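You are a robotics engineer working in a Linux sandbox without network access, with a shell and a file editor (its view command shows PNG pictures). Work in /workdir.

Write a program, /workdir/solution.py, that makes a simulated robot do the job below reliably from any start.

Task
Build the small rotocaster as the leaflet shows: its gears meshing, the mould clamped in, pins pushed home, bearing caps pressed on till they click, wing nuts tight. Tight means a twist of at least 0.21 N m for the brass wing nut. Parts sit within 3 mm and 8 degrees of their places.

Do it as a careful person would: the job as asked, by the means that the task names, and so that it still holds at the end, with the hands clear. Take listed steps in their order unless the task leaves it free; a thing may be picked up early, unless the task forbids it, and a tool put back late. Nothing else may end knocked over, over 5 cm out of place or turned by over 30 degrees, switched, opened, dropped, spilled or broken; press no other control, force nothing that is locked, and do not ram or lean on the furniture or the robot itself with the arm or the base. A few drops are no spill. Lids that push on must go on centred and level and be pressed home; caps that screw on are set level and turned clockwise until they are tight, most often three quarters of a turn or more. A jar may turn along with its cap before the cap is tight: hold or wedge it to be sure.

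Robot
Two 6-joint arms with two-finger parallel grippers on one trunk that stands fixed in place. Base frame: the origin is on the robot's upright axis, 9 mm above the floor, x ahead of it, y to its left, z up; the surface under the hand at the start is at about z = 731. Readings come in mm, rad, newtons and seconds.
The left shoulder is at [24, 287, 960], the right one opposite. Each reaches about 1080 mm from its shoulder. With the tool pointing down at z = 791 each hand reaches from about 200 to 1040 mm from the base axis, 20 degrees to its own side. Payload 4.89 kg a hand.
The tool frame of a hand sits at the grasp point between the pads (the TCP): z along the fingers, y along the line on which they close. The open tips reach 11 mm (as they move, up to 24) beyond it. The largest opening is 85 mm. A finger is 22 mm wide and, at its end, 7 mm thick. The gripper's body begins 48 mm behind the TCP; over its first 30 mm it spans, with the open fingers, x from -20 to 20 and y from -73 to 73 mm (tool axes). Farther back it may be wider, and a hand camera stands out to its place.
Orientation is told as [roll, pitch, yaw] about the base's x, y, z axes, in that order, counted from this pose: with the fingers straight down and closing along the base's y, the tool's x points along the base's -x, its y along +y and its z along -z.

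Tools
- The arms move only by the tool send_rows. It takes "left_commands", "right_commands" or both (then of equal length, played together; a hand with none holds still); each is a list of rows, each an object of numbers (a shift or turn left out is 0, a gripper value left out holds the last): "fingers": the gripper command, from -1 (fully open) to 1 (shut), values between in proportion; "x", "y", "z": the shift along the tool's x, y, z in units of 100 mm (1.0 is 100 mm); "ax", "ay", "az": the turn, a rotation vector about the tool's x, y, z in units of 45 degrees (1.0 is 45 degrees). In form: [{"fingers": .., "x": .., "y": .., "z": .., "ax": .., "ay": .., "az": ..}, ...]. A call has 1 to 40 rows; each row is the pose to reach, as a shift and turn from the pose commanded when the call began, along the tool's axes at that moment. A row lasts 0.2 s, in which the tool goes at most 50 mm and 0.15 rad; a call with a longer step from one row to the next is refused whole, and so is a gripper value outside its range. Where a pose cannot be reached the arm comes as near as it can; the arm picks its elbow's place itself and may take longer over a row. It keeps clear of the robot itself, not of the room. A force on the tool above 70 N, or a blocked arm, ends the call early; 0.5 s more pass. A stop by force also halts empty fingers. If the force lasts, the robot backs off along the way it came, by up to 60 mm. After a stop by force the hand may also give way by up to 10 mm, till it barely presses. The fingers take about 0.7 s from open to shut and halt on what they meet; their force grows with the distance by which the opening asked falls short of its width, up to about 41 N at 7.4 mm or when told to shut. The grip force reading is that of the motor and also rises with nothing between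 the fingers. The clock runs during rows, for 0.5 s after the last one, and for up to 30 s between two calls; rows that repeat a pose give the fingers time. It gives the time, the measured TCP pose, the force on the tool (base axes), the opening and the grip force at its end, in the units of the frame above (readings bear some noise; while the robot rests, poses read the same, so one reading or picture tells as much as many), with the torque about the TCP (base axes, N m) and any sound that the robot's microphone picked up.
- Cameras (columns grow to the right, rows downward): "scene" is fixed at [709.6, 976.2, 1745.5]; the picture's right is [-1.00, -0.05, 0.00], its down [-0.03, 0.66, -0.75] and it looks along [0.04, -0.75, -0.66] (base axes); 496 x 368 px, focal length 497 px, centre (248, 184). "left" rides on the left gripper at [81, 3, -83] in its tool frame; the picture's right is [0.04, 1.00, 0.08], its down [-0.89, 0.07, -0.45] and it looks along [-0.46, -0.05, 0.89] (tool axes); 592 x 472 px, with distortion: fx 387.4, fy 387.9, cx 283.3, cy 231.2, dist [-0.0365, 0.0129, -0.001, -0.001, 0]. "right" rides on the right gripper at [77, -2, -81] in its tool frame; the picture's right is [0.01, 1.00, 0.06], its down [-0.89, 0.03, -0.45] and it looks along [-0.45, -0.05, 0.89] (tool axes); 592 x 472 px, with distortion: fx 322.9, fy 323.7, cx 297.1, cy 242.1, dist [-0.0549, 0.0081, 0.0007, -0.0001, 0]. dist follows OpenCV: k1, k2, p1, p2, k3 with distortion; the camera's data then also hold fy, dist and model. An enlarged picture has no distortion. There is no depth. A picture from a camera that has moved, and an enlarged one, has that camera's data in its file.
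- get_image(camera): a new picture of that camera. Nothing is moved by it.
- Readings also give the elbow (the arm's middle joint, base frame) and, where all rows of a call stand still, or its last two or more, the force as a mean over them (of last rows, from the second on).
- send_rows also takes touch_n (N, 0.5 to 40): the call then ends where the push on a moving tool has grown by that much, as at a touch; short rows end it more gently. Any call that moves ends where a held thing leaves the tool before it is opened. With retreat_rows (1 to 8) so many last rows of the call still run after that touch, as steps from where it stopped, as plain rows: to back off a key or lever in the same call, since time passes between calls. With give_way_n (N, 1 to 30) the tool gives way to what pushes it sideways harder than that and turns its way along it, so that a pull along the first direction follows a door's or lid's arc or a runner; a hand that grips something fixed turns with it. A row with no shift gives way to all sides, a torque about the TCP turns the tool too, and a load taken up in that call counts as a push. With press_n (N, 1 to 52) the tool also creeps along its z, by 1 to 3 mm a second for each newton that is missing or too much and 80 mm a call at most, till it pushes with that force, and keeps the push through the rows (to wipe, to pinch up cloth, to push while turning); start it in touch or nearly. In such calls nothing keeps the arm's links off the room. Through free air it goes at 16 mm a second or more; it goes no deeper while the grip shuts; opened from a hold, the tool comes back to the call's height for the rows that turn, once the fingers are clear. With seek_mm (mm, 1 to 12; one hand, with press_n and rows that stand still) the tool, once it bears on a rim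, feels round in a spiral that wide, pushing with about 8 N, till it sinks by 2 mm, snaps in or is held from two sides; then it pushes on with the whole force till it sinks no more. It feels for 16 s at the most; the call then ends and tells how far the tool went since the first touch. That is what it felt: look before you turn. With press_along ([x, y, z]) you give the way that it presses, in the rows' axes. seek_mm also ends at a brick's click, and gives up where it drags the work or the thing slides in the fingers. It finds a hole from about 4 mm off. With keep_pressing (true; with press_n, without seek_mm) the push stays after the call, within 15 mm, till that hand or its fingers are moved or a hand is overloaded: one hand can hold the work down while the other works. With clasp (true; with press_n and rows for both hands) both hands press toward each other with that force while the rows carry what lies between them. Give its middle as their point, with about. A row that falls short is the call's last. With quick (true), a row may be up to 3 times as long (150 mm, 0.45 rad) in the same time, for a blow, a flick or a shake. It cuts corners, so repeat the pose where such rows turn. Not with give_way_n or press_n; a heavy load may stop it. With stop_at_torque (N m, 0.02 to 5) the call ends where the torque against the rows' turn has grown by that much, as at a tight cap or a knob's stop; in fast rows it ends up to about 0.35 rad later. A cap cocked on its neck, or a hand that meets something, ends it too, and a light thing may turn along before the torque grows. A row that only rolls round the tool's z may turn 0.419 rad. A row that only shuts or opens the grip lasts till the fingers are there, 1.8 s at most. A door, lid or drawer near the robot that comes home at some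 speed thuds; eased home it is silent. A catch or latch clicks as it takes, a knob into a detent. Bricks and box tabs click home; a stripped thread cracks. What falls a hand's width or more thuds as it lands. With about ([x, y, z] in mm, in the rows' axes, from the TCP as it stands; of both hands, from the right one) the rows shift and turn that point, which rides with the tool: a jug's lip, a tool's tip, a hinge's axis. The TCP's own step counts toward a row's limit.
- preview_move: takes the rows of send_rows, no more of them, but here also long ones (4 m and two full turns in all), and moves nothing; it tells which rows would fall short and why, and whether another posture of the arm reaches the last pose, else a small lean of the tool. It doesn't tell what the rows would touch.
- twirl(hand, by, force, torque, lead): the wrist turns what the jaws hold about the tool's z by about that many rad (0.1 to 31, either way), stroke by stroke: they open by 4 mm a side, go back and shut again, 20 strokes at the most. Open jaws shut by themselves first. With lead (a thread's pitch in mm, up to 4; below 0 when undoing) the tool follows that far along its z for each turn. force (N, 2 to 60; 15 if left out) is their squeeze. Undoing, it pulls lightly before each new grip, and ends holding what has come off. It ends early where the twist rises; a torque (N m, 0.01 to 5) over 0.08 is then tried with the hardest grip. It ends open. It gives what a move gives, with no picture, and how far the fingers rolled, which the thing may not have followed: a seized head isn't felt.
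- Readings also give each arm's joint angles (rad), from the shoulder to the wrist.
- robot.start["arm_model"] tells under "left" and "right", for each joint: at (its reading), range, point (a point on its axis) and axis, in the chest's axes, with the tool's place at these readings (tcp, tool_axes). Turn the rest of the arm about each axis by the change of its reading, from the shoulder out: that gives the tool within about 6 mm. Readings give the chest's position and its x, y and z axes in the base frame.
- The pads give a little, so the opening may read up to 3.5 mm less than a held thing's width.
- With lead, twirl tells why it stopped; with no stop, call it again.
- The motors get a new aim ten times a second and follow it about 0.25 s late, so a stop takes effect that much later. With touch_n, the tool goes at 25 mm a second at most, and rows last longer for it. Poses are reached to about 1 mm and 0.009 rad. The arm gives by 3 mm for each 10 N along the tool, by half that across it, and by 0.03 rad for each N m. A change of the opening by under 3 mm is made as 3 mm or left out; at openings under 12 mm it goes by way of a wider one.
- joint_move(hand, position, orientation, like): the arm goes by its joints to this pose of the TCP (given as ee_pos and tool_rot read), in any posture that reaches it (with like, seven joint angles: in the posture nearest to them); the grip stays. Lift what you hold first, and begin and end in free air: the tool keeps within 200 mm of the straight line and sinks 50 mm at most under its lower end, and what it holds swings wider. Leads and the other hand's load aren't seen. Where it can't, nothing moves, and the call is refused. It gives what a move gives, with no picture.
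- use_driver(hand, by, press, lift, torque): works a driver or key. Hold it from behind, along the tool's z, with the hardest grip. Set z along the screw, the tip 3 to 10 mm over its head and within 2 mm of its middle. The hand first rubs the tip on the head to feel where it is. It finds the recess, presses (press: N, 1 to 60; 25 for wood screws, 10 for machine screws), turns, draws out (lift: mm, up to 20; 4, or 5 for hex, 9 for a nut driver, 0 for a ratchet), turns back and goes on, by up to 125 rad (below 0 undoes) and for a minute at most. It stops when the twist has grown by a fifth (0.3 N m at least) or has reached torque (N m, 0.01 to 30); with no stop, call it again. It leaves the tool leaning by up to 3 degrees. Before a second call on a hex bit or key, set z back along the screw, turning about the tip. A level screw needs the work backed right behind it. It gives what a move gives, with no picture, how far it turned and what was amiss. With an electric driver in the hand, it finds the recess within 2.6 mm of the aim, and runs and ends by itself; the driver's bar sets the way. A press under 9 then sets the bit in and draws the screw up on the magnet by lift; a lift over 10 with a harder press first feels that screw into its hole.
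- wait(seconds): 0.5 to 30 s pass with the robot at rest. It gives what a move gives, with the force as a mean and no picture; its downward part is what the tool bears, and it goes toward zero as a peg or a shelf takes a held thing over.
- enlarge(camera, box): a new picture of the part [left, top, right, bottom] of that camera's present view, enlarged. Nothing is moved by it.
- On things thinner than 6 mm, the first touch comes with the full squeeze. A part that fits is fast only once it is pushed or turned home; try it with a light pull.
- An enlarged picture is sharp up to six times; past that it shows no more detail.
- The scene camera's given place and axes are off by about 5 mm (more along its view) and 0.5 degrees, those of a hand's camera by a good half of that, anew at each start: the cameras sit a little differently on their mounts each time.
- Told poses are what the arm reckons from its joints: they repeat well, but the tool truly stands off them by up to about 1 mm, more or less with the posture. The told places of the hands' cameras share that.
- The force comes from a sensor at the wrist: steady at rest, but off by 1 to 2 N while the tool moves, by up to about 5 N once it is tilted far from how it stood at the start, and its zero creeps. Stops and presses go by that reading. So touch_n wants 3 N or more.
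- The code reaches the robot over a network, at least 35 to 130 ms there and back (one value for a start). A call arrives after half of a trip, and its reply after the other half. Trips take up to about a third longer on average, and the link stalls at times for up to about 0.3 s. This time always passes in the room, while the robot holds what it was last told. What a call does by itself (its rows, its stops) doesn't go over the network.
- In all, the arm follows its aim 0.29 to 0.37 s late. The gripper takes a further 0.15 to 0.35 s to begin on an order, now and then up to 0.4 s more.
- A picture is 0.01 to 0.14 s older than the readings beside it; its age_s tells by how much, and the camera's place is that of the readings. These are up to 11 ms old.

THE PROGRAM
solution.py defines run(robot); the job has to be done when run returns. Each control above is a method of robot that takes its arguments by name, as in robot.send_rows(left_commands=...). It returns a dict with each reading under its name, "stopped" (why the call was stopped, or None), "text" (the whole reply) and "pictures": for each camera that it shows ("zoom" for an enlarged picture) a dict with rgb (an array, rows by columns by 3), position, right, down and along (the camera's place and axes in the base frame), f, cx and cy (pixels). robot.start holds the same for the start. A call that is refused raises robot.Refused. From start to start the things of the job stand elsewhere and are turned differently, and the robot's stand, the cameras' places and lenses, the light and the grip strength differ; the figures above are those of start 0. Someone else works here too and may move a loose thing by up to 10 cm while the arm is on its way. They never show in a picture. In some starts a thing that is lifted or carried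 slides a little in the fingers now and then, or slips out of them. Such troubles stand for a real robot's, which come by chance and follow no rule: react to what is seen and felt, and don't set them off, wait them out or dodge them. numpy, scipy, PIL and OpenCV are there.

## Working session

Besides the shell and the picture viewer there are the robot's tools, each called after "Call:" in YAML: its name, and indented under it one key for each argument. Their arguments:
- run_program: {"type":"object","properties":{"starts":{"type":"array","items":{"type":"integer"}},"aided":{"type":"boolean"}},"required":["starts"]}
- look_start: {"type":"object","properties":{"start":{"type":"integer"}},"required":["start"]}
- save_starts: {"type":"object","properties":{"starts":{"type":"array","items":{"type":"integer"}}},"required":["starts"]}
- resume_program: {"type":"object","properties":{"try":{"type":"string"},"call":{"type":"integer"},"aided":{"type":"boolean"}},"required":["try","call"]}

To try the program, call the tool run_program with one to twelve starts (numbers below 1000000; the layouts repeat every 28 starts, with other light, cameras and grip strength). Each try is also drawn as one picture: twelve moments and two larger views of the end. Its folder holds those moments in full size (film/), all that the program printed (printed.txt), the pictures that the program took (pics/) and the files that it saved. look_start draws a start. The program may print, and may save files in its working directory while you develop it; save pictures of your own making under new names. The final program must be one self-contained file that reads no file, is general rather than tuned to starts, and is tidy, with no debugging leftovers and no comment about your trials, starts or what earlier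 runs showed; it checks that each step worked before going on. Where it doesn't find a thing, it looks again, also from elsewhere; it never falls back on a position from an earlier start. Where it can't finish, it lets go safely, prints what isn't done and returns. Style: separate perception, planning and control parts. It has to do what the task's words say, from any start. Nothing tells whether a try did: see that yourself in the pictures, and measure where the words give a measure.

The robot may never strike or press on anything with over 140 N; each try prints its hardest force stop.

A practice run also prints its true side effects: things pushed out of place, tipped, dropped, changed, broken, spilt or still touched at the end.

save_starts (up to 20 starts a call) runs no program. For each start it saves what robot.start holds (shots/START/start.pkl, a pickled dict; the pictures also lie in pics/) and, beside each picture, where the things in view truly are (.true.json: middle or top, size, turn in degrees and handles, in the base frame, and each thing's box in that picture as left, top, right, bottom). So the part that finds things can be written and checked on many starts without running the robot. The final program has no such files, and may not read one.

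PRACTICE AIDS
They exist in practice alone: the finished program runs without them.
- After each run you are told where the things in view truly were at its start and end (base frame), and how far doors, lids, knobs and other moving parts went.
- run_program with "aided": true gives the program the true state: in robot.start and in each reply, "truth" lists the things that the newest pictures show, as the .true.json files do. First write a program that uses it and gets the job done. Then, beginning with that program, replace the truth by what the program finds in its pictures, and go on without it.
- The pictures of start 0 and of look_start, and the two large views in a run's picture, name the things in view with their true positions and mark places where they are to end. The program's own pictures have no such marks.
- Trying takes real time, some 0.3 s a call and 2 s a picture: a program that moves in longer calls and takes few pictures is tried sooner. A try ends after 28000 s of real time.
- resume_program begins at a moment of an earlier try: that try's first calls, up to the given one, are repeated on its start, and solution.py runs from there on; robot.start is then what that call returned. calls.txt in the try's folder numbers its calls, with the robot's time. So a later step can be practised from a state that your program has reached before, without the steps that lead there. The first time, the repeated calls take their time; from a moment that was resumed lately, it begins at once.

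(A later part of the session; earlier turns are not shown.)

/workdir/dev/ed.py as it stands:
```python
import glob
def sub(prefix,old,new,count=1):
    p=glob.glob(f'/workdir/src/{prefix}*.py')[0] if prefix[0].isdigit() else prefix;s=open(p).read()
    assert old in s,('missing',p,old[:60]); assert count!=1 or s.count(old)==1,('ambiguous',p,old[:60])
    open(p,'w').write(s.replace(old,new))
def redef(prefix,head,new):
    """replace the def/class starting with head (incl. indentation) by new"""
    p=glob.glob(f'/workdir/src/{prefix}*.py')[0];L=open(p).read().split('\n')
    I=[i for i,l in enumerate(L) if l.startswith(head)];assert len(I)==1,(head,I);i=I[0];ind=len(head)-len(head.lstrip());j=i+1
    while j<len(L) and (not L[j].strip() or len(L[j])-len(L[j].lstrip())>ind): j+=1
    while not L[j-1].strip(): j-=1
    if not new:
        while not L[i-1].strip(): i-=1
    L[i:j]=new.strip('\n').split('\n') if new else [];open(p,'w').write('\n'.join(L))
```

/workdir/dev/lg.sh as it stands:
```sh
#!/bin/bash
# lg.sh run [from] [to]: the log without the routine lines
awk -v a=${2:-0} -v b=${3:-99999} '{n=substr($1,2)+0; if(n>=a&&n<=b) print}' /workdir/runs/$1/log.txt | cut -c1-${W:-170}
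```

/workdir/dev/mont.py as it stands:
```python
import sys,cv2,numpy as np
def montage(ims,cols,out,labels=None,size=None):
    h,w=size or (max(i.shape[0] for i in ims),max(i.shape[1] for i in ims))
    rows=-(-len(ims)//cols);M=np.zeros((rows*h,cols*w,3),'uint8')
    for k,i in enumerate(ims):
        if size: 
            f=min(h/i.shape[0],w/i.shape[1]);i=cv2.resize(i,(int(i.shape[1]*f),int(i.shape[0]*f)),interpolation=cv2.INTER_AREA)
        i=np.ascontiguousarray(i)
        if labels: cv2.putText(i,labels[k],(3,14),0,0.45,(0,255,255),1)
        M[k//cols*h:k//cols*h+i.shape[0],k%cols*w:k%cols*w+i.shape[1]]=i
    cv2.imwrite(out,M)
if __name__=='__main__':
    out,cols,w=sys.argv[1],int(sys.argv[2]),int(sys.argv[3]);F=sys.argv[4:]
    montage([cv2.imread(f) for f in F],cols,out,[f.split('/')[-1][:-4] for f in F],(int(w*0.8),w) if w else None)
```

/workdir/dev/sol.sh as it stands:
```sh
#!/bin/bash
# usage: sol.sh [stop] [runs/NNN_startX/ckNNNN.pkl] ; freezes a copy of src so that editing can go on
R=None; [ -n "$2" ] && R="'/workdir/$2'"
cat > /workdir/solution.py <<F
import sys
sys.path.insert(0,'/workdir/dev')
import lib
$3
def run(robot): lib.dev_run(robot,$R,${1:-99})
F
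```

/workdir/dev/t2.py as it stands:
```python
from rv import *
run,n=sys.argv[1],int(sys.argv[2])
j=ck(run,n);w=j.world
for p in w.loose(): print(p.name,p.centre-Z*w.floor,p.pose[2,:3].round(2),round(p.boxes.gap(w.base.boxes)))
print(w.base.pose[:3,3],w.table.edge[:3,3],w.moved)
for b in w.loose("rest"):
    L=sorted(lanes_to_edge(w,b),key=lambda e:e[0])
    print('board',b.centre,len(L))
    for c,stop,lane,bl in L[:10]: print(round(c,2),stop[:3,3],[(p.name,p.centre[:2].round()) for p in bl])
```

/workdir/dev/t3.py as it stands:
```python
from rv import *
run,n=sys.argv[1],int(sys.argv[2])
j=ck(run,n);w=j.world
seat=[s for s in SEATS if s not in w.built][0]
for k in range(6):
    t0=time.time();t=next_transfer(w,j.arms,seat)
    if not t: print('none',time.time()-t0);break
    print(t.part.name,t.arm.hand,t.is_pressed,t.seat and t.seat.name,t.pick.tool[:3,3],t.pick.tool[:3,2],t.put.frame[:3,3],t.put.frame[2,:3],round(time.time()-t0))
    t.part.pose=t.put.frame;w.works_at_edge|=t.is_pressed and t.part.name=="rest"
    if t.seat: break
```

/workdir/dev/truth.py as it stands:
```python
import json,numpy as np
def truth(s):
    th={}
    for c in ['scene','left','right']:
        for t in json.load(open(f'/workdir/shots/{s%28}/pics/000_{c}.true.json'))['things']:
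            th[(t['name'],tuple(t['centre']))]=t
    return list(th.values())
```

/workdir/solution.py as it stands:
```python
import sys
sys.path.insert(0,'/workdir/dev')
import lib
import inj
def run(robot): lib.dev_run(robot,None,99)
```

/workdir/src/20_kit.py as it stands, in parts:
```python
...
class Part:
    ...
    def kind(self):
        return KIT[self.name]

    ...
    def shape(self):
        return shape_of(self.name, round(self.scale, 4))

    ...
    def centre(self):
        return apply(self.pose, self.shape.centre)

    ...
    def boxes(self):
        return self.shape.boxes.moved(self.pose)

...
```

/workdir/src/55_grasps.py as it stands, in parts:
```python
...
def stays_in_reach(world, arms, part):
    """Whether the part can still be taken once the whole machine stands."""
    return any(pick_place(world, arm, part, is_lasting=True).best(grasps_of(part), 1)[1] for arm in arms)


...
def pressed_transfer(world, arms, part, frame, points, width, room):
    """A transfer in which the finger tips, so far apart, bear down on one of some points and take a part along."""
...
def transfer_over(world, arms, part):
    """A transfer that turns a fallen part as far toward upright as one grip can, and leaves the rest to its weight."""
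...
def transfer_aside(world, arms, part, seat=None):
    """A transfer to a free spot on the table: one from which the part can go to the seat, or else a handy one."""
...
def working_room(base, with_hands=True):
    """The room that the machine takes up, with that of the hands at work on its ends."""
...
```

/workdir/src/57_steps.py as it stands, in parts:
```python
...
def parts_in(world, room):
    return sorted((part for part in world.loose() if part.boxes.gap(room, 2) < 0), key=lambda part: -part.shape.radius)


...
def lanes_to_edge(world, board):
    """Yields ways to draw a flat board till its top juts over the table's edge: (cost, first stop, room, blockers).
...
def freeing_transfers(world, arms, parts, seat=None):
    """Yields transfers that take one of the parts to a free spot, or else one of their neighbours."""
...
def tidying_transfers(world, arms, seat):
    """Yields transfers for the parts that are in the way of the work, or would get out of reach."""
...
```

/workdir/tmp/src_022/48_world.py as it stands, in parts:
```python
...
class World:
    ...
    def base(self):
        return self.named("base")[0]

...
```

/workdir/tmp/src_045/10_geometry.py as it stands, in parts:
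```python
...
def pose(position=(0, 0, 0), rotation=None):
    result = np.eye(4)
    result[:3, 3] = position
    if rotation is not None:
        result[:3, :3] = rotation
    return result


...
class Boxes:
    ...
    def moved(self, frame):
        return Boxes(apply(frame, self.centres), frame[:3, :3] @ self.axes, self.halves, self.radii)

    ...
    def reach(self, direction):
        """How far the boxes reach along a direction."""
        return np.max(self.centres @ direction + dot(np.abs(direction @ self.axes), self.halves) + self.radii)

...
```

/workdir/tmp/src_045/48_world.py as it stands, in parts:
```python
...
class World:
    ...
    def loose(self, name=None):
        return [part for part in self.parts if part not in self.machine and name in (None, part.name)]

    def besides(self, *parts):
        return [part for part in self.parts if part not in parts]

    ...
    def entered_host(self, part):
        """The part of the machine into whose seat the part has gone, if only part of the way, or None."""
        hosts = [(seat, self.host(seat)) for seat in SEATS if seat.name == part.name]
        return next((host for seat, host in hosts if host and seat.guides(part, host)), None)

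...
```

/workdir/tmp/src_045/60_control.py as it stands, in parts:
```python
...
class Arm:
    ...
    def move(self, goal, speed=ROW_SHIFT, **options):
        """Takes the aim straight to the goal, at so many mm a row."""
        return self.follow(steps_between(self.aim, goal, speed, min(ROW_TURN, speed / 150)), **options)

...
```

```bash
cd /workdir/dev; export OMP_NUM_THREADS=1 OPENBLAS_NUM_THREADS=1; cat > /tmp/e1.py <<'E'
from ed import *
redef('57','def transfers_to_edge','''def transfer_away(world, arms, part):
    return transfer_aside(world, arms, part) or not part.is_upright and transfer_over(world, arms, part)


def transfers_to_edge(world, arms, board):
    """Yields transfers that get a board that lies flat on toward the table's edge, where its faces can be gripped."""
    top = np.r_[board.centre[:2], board.boxes.reach(Z)]
    edges = (board.pose[:3, :3] * (board.shape.high - board.shape.low)).T[1:] * (1, 1, 0)
    points = [top + shares @ edges for shares in itertools.product((0, 0.3, -0.3), repeat=2)]
    for _, stop, lane, blockers in sorted(lanes_to_edge(world, board), key=lambda entry: entry[0])[:8]:
        clearing, cleared = copy.copy(world), copy.copy(world)
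        clearing.lane, cleared.parts = lane, world.besides(*blockers)
        if wipe := pressed_transfer(cleared, arms, board, stop, points, 75, room=2.5):
            moves = [transfer_away(clearing, arms, part) for part in blockers]
            yield all(moves) and [*moves, wipe][0]
''')
redef('57','def tidying_transfers','''def tidying_transfers(world, arms, seat):
    """Yields transfers for the parts that are in the way of the work, or would get out of reach."""
    def is_worth_moving(part):
        return world.moved.count(part.name) < 3 * part.kind.count and not world.entered_host(part)

    stranded = (part for part in world.loose() if part.name != seat.name and not stays_in_reach(world, arms, part))
    for part in filter(is_worth_moving, itertools.chain(parts_in(world, working_room(world.base)), stranded)):
        yield transfer_away(world, arms, part)
        if part.boxes.gap(world.base.boxes) < 8:
            yield from (move for move in freeing_transfers(world, arms, [part]) if move and is_worth_moving(move.part))
''')
E
PYTHONPATH=. python3 /tmp/e1.py; ls ../runs/045_start171/ck1* | tr '\n' ' ' | sed 's#../runs/045_start171/##g'; python3 t3.py 045_start171 472 > /tmp/o3 & W=150 ../dev/lg.sh 045_start171 820 1110 | grep -v review | cut -c1-150 | head -80; wait; cat /tmp/o3
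```

```text
ck1013.pkl ck1048.pkl ck1058.pkl ck1079.pkl ck1100.pkl ck1121.pkl ck1142.pkl ck1163.pkl ck1184.pkl ck1205.pkl ck1226.pkl ck1247.pkl ck1268.pkl ck1289.pkl ck1310.pkl ck1331.pkl ck1352.pkl ck1373.pkl ck1394.pkl ck1415.pkl ck1436.pkl ck1457.pkl ck1478.pkl ck1499.pkl ck1522.pkl ck1544.pkl ck1565.pkl ck1586.pkl ck1607.pkl ck1628.pkl ck1650.pkl ck1671.pkl ck1692.pkl ck1713.pkl ck1734.pkl ck1755.pkl ck1776.pkl ck1797.pkl ck1818.pkl ck1839.pkl ck1860.pkl ck1881.pkl ck1902.pkl ck1923.pkl ck1945.pkl ck1966.pkl ck1987.pkl [820] stray wing nut 0.6 1.79 [ 734.77 -379.39    5.02] [ 0.04  0.87 -0.49] True
[826] machine 0.89 1073 [ 0.23 -0.17 -0.    0.   -0.   -0.  ]
[826] spot rest 0.88 1.07 [ 836.98 -436.2   757.61]
[832] stray rest 0.86 1.48 [ 836.63 -436.51    7.66] [-1.    0.    0.01] False
[838] machine 0.85 230 [ 2.71  1.7   0.   -0.   -0.   -0.01]
[838] spot long cap 0.68 1.34 [ 758.   -402.93  758.85]
[844] stray long cap 0.73 1.38 [ 757.95 -403.26    8.66] [1.   0.   0.03] True
[846] confirm pin 0.82
[849] grip pin left -0.1 1.02 1.17 9.92
[850] drawn [-0.07 -0.04  0.4 ] False
[854] measure 75 p84 b90 u71
[854] line up [ 5.49 17.64  0.21] [ 0.11  0.45 -0.13]
[859] measure 79 p82 b93 u69
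[859] line up [ 0.41 -0.76 -0.17] [-0.33  0.07 -0.34]
[862] in [ 0.56 -1.01  0.05]
[866] pushed [ -0.5 -12.9   0. ] False
[873] machine 0.54 347 [-0.7  -0.23  0.    0.   -0.    0.  ]
[873] measure! 73 p91 b84 u73
[873] seated pin [ 1.37 -0.   -2.23] [-20.03   2.23   0.05]
[873] == built 3 t 1630 real 1568 rest
[875] machine 0.72 625 [-0.34  0.51 -0.   -0.   -0.    0.  ]
[882] machine 0.82 898 [ 1.49  0.47  0.    0.   -0.   -0.01]
[882] spot rest 0.87 1.45 [ 836.73 -436.2   758.28]
[888] stray rest 0.91 1.48 [ 836.7  -436.53    8.21] [-1.    0.    0.01] False
[894] machine 0.73 704 [-1.13  0.03 -0.01  0.   -0.    0.01]
[894] spot rest 0.82 1.45 [ 929.   -320.03  757.44]
[900] stray rest 0.8 1.47 [ 928.67 -320.3     7.87] [ 1.    0.01 -0.  ] True
[902] confirm long cap 0.91
[905] grip long cap right -0.13 1.19 1.17 0.62
[906] drawn [ 0.29 -0.1   0.46] False
[912] confirm long cap 0.87
[912] == built 3 t 1717 real 1637
[914] machine 0.0 0 [0. 0. 0. 0. 0. 0.]
[916] confirm rest 0.66
[920] wiped [ 0.03  0.21 -0.1   0.   -0.    0.  ] [-0.7  1.9  9. ]
[921] stopped in row 3 (right hand): the held thing left the tool; the commanded pose is now the 
[921] == built 3 t 1730 real 1647 rest
[923] machine 0.0 0 [0. 0. 0. 0. 0. 0.]
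[929] machine 0.72 1006 [-0.84  0.25  0.01  0.   -0.    0.  ]
[929] spot rest 0.75 1.5 [ 957.6 -345.7  758.3]
[935] stray rest 0.81 1.44 [ 957.54 -345.62    7.85] [ 1.    0.   -0.01] True
[938] confirm pin 0.82
[941] grip pin right -0.1 1.99 1.17 9.69
[942] drawn [ 0.2  -0.01  0.48] False
[946] measure 77 p77 b86 u82
[946] line up [ -0.27 -14.41  -1.9 ] [0.32 0.35 0.02]
[953] measure 84 p86 b88 u80
[953] line up [ 0.67  0.43 -0.12] [-0.47  0.09 -0.11]
[957] measure 83 p84 b85 u80
[957] line up [0.77 0.66 0.13] [-0.05  0.15 -0.21]
[962] measure 82 p85 b86 u78
[962] line up [0.45 0.73 0.11] [0.03 0.07 0.38]
[970] in [ 0.26  1.91 -0.17]
[974] pushed [ 0.2 12.9  0.3] False
[981] measure 71 p78 b80 u85
[981] seated pin [ 0.79 -0.14 -0.71] [-7.02  3.89  0.66]
[981] == built 4 t 1844 real 1737
[983] machine 0.79 588 [ 0.22 -0.23  0.01 -0.   -0.   -0.  ]
[985] confirm long cap 0.87
[988] grip long cap right -0.13 0.86 0.83 0.49
[989] drawn [0.49 0.16 0.34] False
[991] stopped in row 7 (right hand): the held thing left the tool; the commanded pose is now the 
[991] SETBACK the long cap has slipped out of the fingers
[991] == built 4 t 1865 real 1751
[991] dropped long cap [ 686.64 -366.07   36.03]
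[994] machine 0.78 105 [ 0.05  0.19  0.   -0.    0.   -0.  ]
[1000] machine 0.86 1265 [-0.16  0.55  0.01 -0.   -0.    0.  ]
[1000] spot long cap 0.82 1.38 [ 708.7  -470.99  758.21]
[1006] stray long cap 0.8 1.41 [ 709.2  -471.78    7.84] [-1.   -0.01  0.04] True
[1008] confirm rest 0.67
[1012] wiped [ 0.78 -0.09 -0.1   0.   -0.   -0.  ] [-0.9  2.   6.7]
[1013] stopped in row 3 (right hand): the held thing left the tool; the commanded pose is now the 
[1013] == built 4 t 1905 real 1785 rest
[1015] machine 0.5 4 [-0.09 -0.06  0.   -0.    0.    0.01]
[1021] machine 0.78 705 [-0.71  1.94  0.01  0.   -0.   -0.  ]
[1021] spot rest 0.9 1.5 [ 850.49 -515.62  758.21]
[1027] stray rest 0.88 1.47 [ 850.49 -515.77    7.99] [ 1.   -0.    0.01] True
[1032] machine 0.72 148 [-0.03 -2.21 -0.   -0.   -0.    0.  ]
[1035] grip pin right -0.1 0.9 0.5 13.54
[1040] pushed [-0.09 12.2   0.45] False
rest right True None [ 877.15 -233.92  775.09] [-0.  0. -1.] [ 919.49 -403.91  757.14] [-1.    0.    0.01] 16
pin left False pin [685.29 174.58 777.84] [ 0.   -0.17 -0.98] [758.94  61.39 788.98] [ 0. -0.  1.] 0
```

```bash
cd /workdir/dev; export OMP_NUM_THREADS=1 OPENBLAS_NUM_THREADS=1; python3 t3.py 045_start171 1100 > /tmp/o3 & python3 t2.py 045_start171 1100;  python3 t3.py 045_start171 981; wait; echo; cat /tmp/o3
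```

```text
inner frame [1036.37 -598.99   34.31] [0. 0. 1.] 30
outer frame [871.56 264.19  16.4 ] [0. 0. 1.] 30
mould [1011.43 -173.2    23.08] [-0.01  0.01  1.  ] 30
clamp bar [ 885.17 -649.3     5.77] [0. 0. 1.] 30
crank [935.42 398.9   10.72] [-0. -0.  1.] 30
short cap [951.2  487.91   7.85] [ 0. -0.  1.] 30
short cap [760.11 399.4    7.69] [-0.  0.  1.] 30
wing nut [754.79 499.09   7.18] [0. 0. 1.] 30
wing nut [ 734.77 -379.39    5.02] [ 0.04  0.87 -0.49] 30
long cap [ 757.95 -403.26    8.66] [1.   0.   0.03] 30
long cap [ 709.2  -471.78    7.84] [1.   0.01 0.04] 30
rest [ 820.86 -540.17    8.22] [ 1.    0.   -0.01] 30
[765.41 -93.42 749.57] [640.   -50.   749.57] ['inner frame', 'clamp bar', 'pin', 'pin', 'long cap', 'long cap', 'short cap', 'wing nut', 'clamp bar', 'mould', 'long cap', 'long cap', 'long cap', 'mould', 'clamp bar', 'long cap', 'long cap', 'long cap', 'long cap', 'long cap', 'long cap', 'long cap', 'long cap', 'long cap', 'long cap', 'long cap', 'long cap', 'long cap', 'long cap', 'long cap', 'long cap', 'long cap', 'mould', 'inner frame', 'long cap', 'long cap', 'long cap', 'long cap', 'long cap', 'rest', 'long cap', 'rest', 'rest', 'rest', 'rest']
board [ 820.86 -540.17  757.79] 21
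3.86 [ 874.53 -360.58  758.09] [('long cap', array([ 758., -403.])), ('wing nut', array([ 735., -379.]))]
4.05 [ 706.53 -539.29  758.09] [('long cap', array([ 709., -472.]))]
4.05 [ 706.53 -539.29  758.09] [('long cap', array([ 709., -472.]))]
4.05 [ 706.53 -539.29  758.09] [('long cap', array([ 709., -472.]))]
4.66 [ 707.92 -359.29  758.09] [('long cap', array([ 758., -403.])), ('long cap', array([ 709., -472.])), ('wing nut', array([ 735., -379.]))]
5.04 [ 873.68 -350.74  758.09] [('long cap', array([ 758., -403.])), ('long cap', array([ 709., -472.])), ('wing nut', array([ 735., -379.]))]
5.23 [ 706.76 -509.29  758.09] [('long cap', array([ 758., -403.])), ('long cap', array([ 709., -472.]))]
5.23 [ 706.99 -479.29  758.09] [('long cap', array([ 758., -403.])), ('long cap', array([ 709., -472.]))]
5.35 [ 872.52 -500.73  758.09] [('long cap', array([ 758., -403.])), ('long cap', array([ 709., -472.]))]
5.35 [ 873.38 -510.57  758.09] [('long cap', array([ 758., -403.])), ('long cap', array([ 709., -472.]))]
wing nut right False None [ 726.   -383.52  779.34] [ 0.2   0.52 -0.83] [ 732.68 -472.24  753.82] [0.17 0.47 0.87] 1
long cap right False None [ 760.16 -403.08  773.97] [-0.14 -0.01 -0.99] [ 833.28 -576.    751.81] [ 0.26 -0.    0.97] 1
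wing nut right False None [ 750.77 -469.81  781.94] [-0.48  0.08 -0.87] [ 760.   -550.    749.57] [0. 0. 1.] 1
rest right True None [ 836.43 -436.43  783.88] [ 0.  0. -1.] [ 707.79 -375.44  757.71] [ 1.    0.   -0.01] 1
rest left False rest [ 603.63 -341.38  757.12] [ 0.94 -0.35  0.01] [762.71 -50.83 757.47] [-0. -0.  1.] 0

wing nut right False None [ 726.   -383.52  779.34] [ 0.2   0.52 -0.83] [ 806.61 -348.77  753.82] [0.17 0.47 0.87] 1
long cap right False None [ 762.86 -402.95  773.35] [-0.31 -0.02 -0.95] [ 885.   -325.67  750.32] [ 0.09 -0.    1.  ] 1
long cap right False None [ 710.38 -473.54  773.17] [-0.07  0.11 -0.99] [ 709.   -626.72  751.81] [ 0.26 -0.    0.97] 1
rest right True None [ 820.86 -540.17  784.39] [ 0.  0. -1.] [ 707.92 -359.29  758.09] [ 1.    0.   -0.01] 1
rest left False rest [ 603.53 -354.07  757.51] [ 0.94 -0.35  0.  ] [765.23 -45.36 758.22] [ 0. -0.  1.] 0
```

```bash
cd /workdir; cat dev/lib.py; cat dev/build.py; cp -r src tmp/src_046; dev/sol.sh; cat solution.py
```

```text
import glob,pickle,sys,time,os,json,traceback
sys.path.insert(0,'/workdir/dev')
for _f in sorted(glob.glob(os.environ.get('SRC','/workdir/src')+'/*.py')): exec(compile(open(_f).read(),_f,'exec'))
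from mont import montage
from truth import truth
np.set_printoptions(suppress=True,linewidth=160,precision=2)
cv2.setNumThreads(1)
T0=time.time()
class Counted:
    """robot wrapper that counts calls"""
    n=0;t=0;stop=99;live=False;text='';log=None;setbacks=[];hook=None;quiet=False
    def __init__(s,r): s.r=r;s.start=r.start;s.Refused=r.Refused;Counted.live=True;Counted.log=open('log.txt','w')
    def __getattr__(s,k):
        if k.startswith('_'): raise AttributeError(k)
        def f(**a):
            if Counted.hook: Counted.hook(k,a)
            o=getattr(s.r,k)(**a);Counted.n+=1;Counted.t=o.get('t',Counted.t);Counted.text=o['text'];return o
        return f
    def __reduce__(s): return (int,())
class Halt(BaseException): pass
def overlay(v,parts):
    im=v.rgb[...,::-1].copy()
    for p in parts:
        P,_=visible_edges(v,p,parts,min(-q.boxes.reach(-Z) for q in parts))
        for u in v.project(apply(p.pose,P)): cv2.circle(im,tuple((u*16).astype(int).tolist()),12,(255,0,255),-1,cv2.LINE_AA,4)
    return im
def say(*a):
    if not Counted.quiet: print(f'[{Counted.n}]',*[round(float(x),2) if isinstance(x,(float,np.floating)) else x for x in a],flush=True,file=Counted.log or sys.stdout)
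def trace(*a):
    a=list(a)
    if a[0]=='reply':
        if 'out of reach' in a[3]: say('SHORT',' '.join(l for l in a[3].split('\n') if 'reach' in l or 'joint angles' in l or 'ee_pos' in l or 'tool_rot' in l))
        if not (a[2] or a[1] and 'as was asked' not in a[1] and 'torque' not in a[1]): return
        a=[(a[1] or '')[:90],a[2].split('\n')[0]]
    if a[0]=='mark':
        Counted.mark=a[1];return
    if a[0]=='dump':
        if Counted.live: pickle.dump(a[1:],open(f'd{Counted.n:04d}.pkl','wb'))
        return
    if a[0]=='route':
        _,w,arm,goal,opening,route=a
        if route: return
        s=Surroundings(w,arm);a=['no route',arm.hand,s.gap(arm.aim,opening),s.gap(goal,opening),goal[:3,3]]
    if a[0]=='seek': a=['seek',' '.join(l for l in a[1].split('\n') if not l.startswith(('left_','right_','chest','t:')))[:300]]
    if a[0]=='setback': Counted.setbacks.append(f'{Counted.n}:{a[1]}'[:60]);a=['SETBACK',a[1]]
    if a[0]=='checkpoint':
        j=a[1];k=len(j.world.built) if j.world else -1;Counted.job=j
        if Counted.live: pickle.dump((j,Counted.n),open(f'ck{Counted.n:04d}.pkl','wb'))
        say(f'== built {k} t {Counted.t:.0f} real {time.time()-T0:.0f}',*(j.world.missing() if j.world else []))
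        if k>=Counted.stop: raise Halt
        return
    for i,x in enumerate(a):
        if isinstance(x,list) and x and isinstance(x[0],View):
            if Counted.live:
                n=f'v{Counted.n:04d}';cv2.imwrite(n+'.jpg',np.hstack([cv2.resize(overlay(v,a[i+1]),(640,510),interpolation=cv2.INTER_AREA) for v in x]))
            a[i:]=[]
            break
    say(*a)
def dev_run(robot,resume=None,stop=99):
    global Job
    Counted.stop=stop;robot=Counted(robot);Real=Job
    if resume:
        job,Counted.n=pickle.load(open(resume,'rb'));upgrade(job);job.rig.robot=robot
        def Job(r):
            globals()['Job']=Real;return job
    try:
        run(robot)
        if getattr(Counted,'recheck',0) and not Counted.job.left_to_do():
            say('RECHECK');j=Counted.job;j.tight_nuts=[];j.work();j.withdraw()
    except Halt: pass
    except Exception:
        say(traceback.format_exc());print('CRASH',traceback.format_exc()[-400:])
    print(f'calls {Counted.n} t {Counted.t:.0f} real {time.time()-T0:.0f} setbacks {len(Counted.setbacks)}')
def seat_no(k): return SEATS[k]
Seat.__reduce__=lambda s:(seat_no,(SEATS.index(s),))
def upgrade(j):
    w=j.world
    if w and not hasattr(w,'lane'):
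        t=w.table;w.lane=[];t.strangers=[Boxes.of([s]) for s in t.strangers];c=np.percentile(np.nonzero(t.top)[1],(25,75)).astype(int);e=t.grid.position(np.c_[t.top.argmax(0)[c]-.5,c]);t.edge=pose(np.r_[e.mean(0),w.floor],turn(-np.arctan2(*(e[1]-e[0]))*Z))
    if w and not hasattr(w,'works_at_edge'): w.works_at_edge=False
    if not hasattr(j,'centrings'): j.centrings=0
    return j
# concatenates src into solution.py without the traces
import ast,glob,sys
text='\n\n\n'.join(open(f).read().strip('\n') for f in sorted(glob.glob('/workdir/src/*.py')))+'\n'
drop=set()
for n in ast.walk(ast.parse(text)):
    if isinstance(n,ast.Expr) and isinstance(n.value,ast.Call) and getattr(n.value.func,'id','')=='trace': drop|=set(range(n.lineno-1,n.end_lineno))
L=[l for i,l in enumerate(text.split('\n')) if i not in drop];text='\n'.join(L)
compile(text,'solution.py','exec');assert 'trace("' not in text
for i,l in enumerate(L):
    if len(l)>120: print('long',len(l),l.strip()[:70])
T=ast.parse(text);used={n.id for n in ast.walk(T) if isinstance(n,ast.Name) and isinstance(n.ctx,ast.Load)}|{n.attr for n in ast.walk(T) if isinstance(n,ast.Attribute) and isinstance(n.ctx,ast.Load)}
for n in ast.walk(T):
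    if isinstance(n,(ast.FunctionDef,ast.ClassDef)) and n.name not in used and n.name not in('run','__init__'): print('unused',n.name)
    if isinstance(n,ast.alias) and (n.asname or n.name) not in used: print('unused import',n.name)
    if isinstance(n,(ast.FunctionDef,ast.Module)):
        N=[m for m in ast.walk(n) if isinstance(m,ast.Name)];U={m.id for m in N if isinstance(m.ctx,ast.Load)}
        for m in N:
            if isinstance(m.ctx,ast.Store) and m.id not in U and m.id!='_': print('unused name',m.id,m.lineno)
open(sys.argv[1] if len(sys.argv)>1 else '/workdir/solution.py','w').write(text);print(len(L),'lines')
import sys
sys.path.insert(0,'/workdir/dev')
import lib

def run(robot): lib.dev_run(robot,None,99)
```

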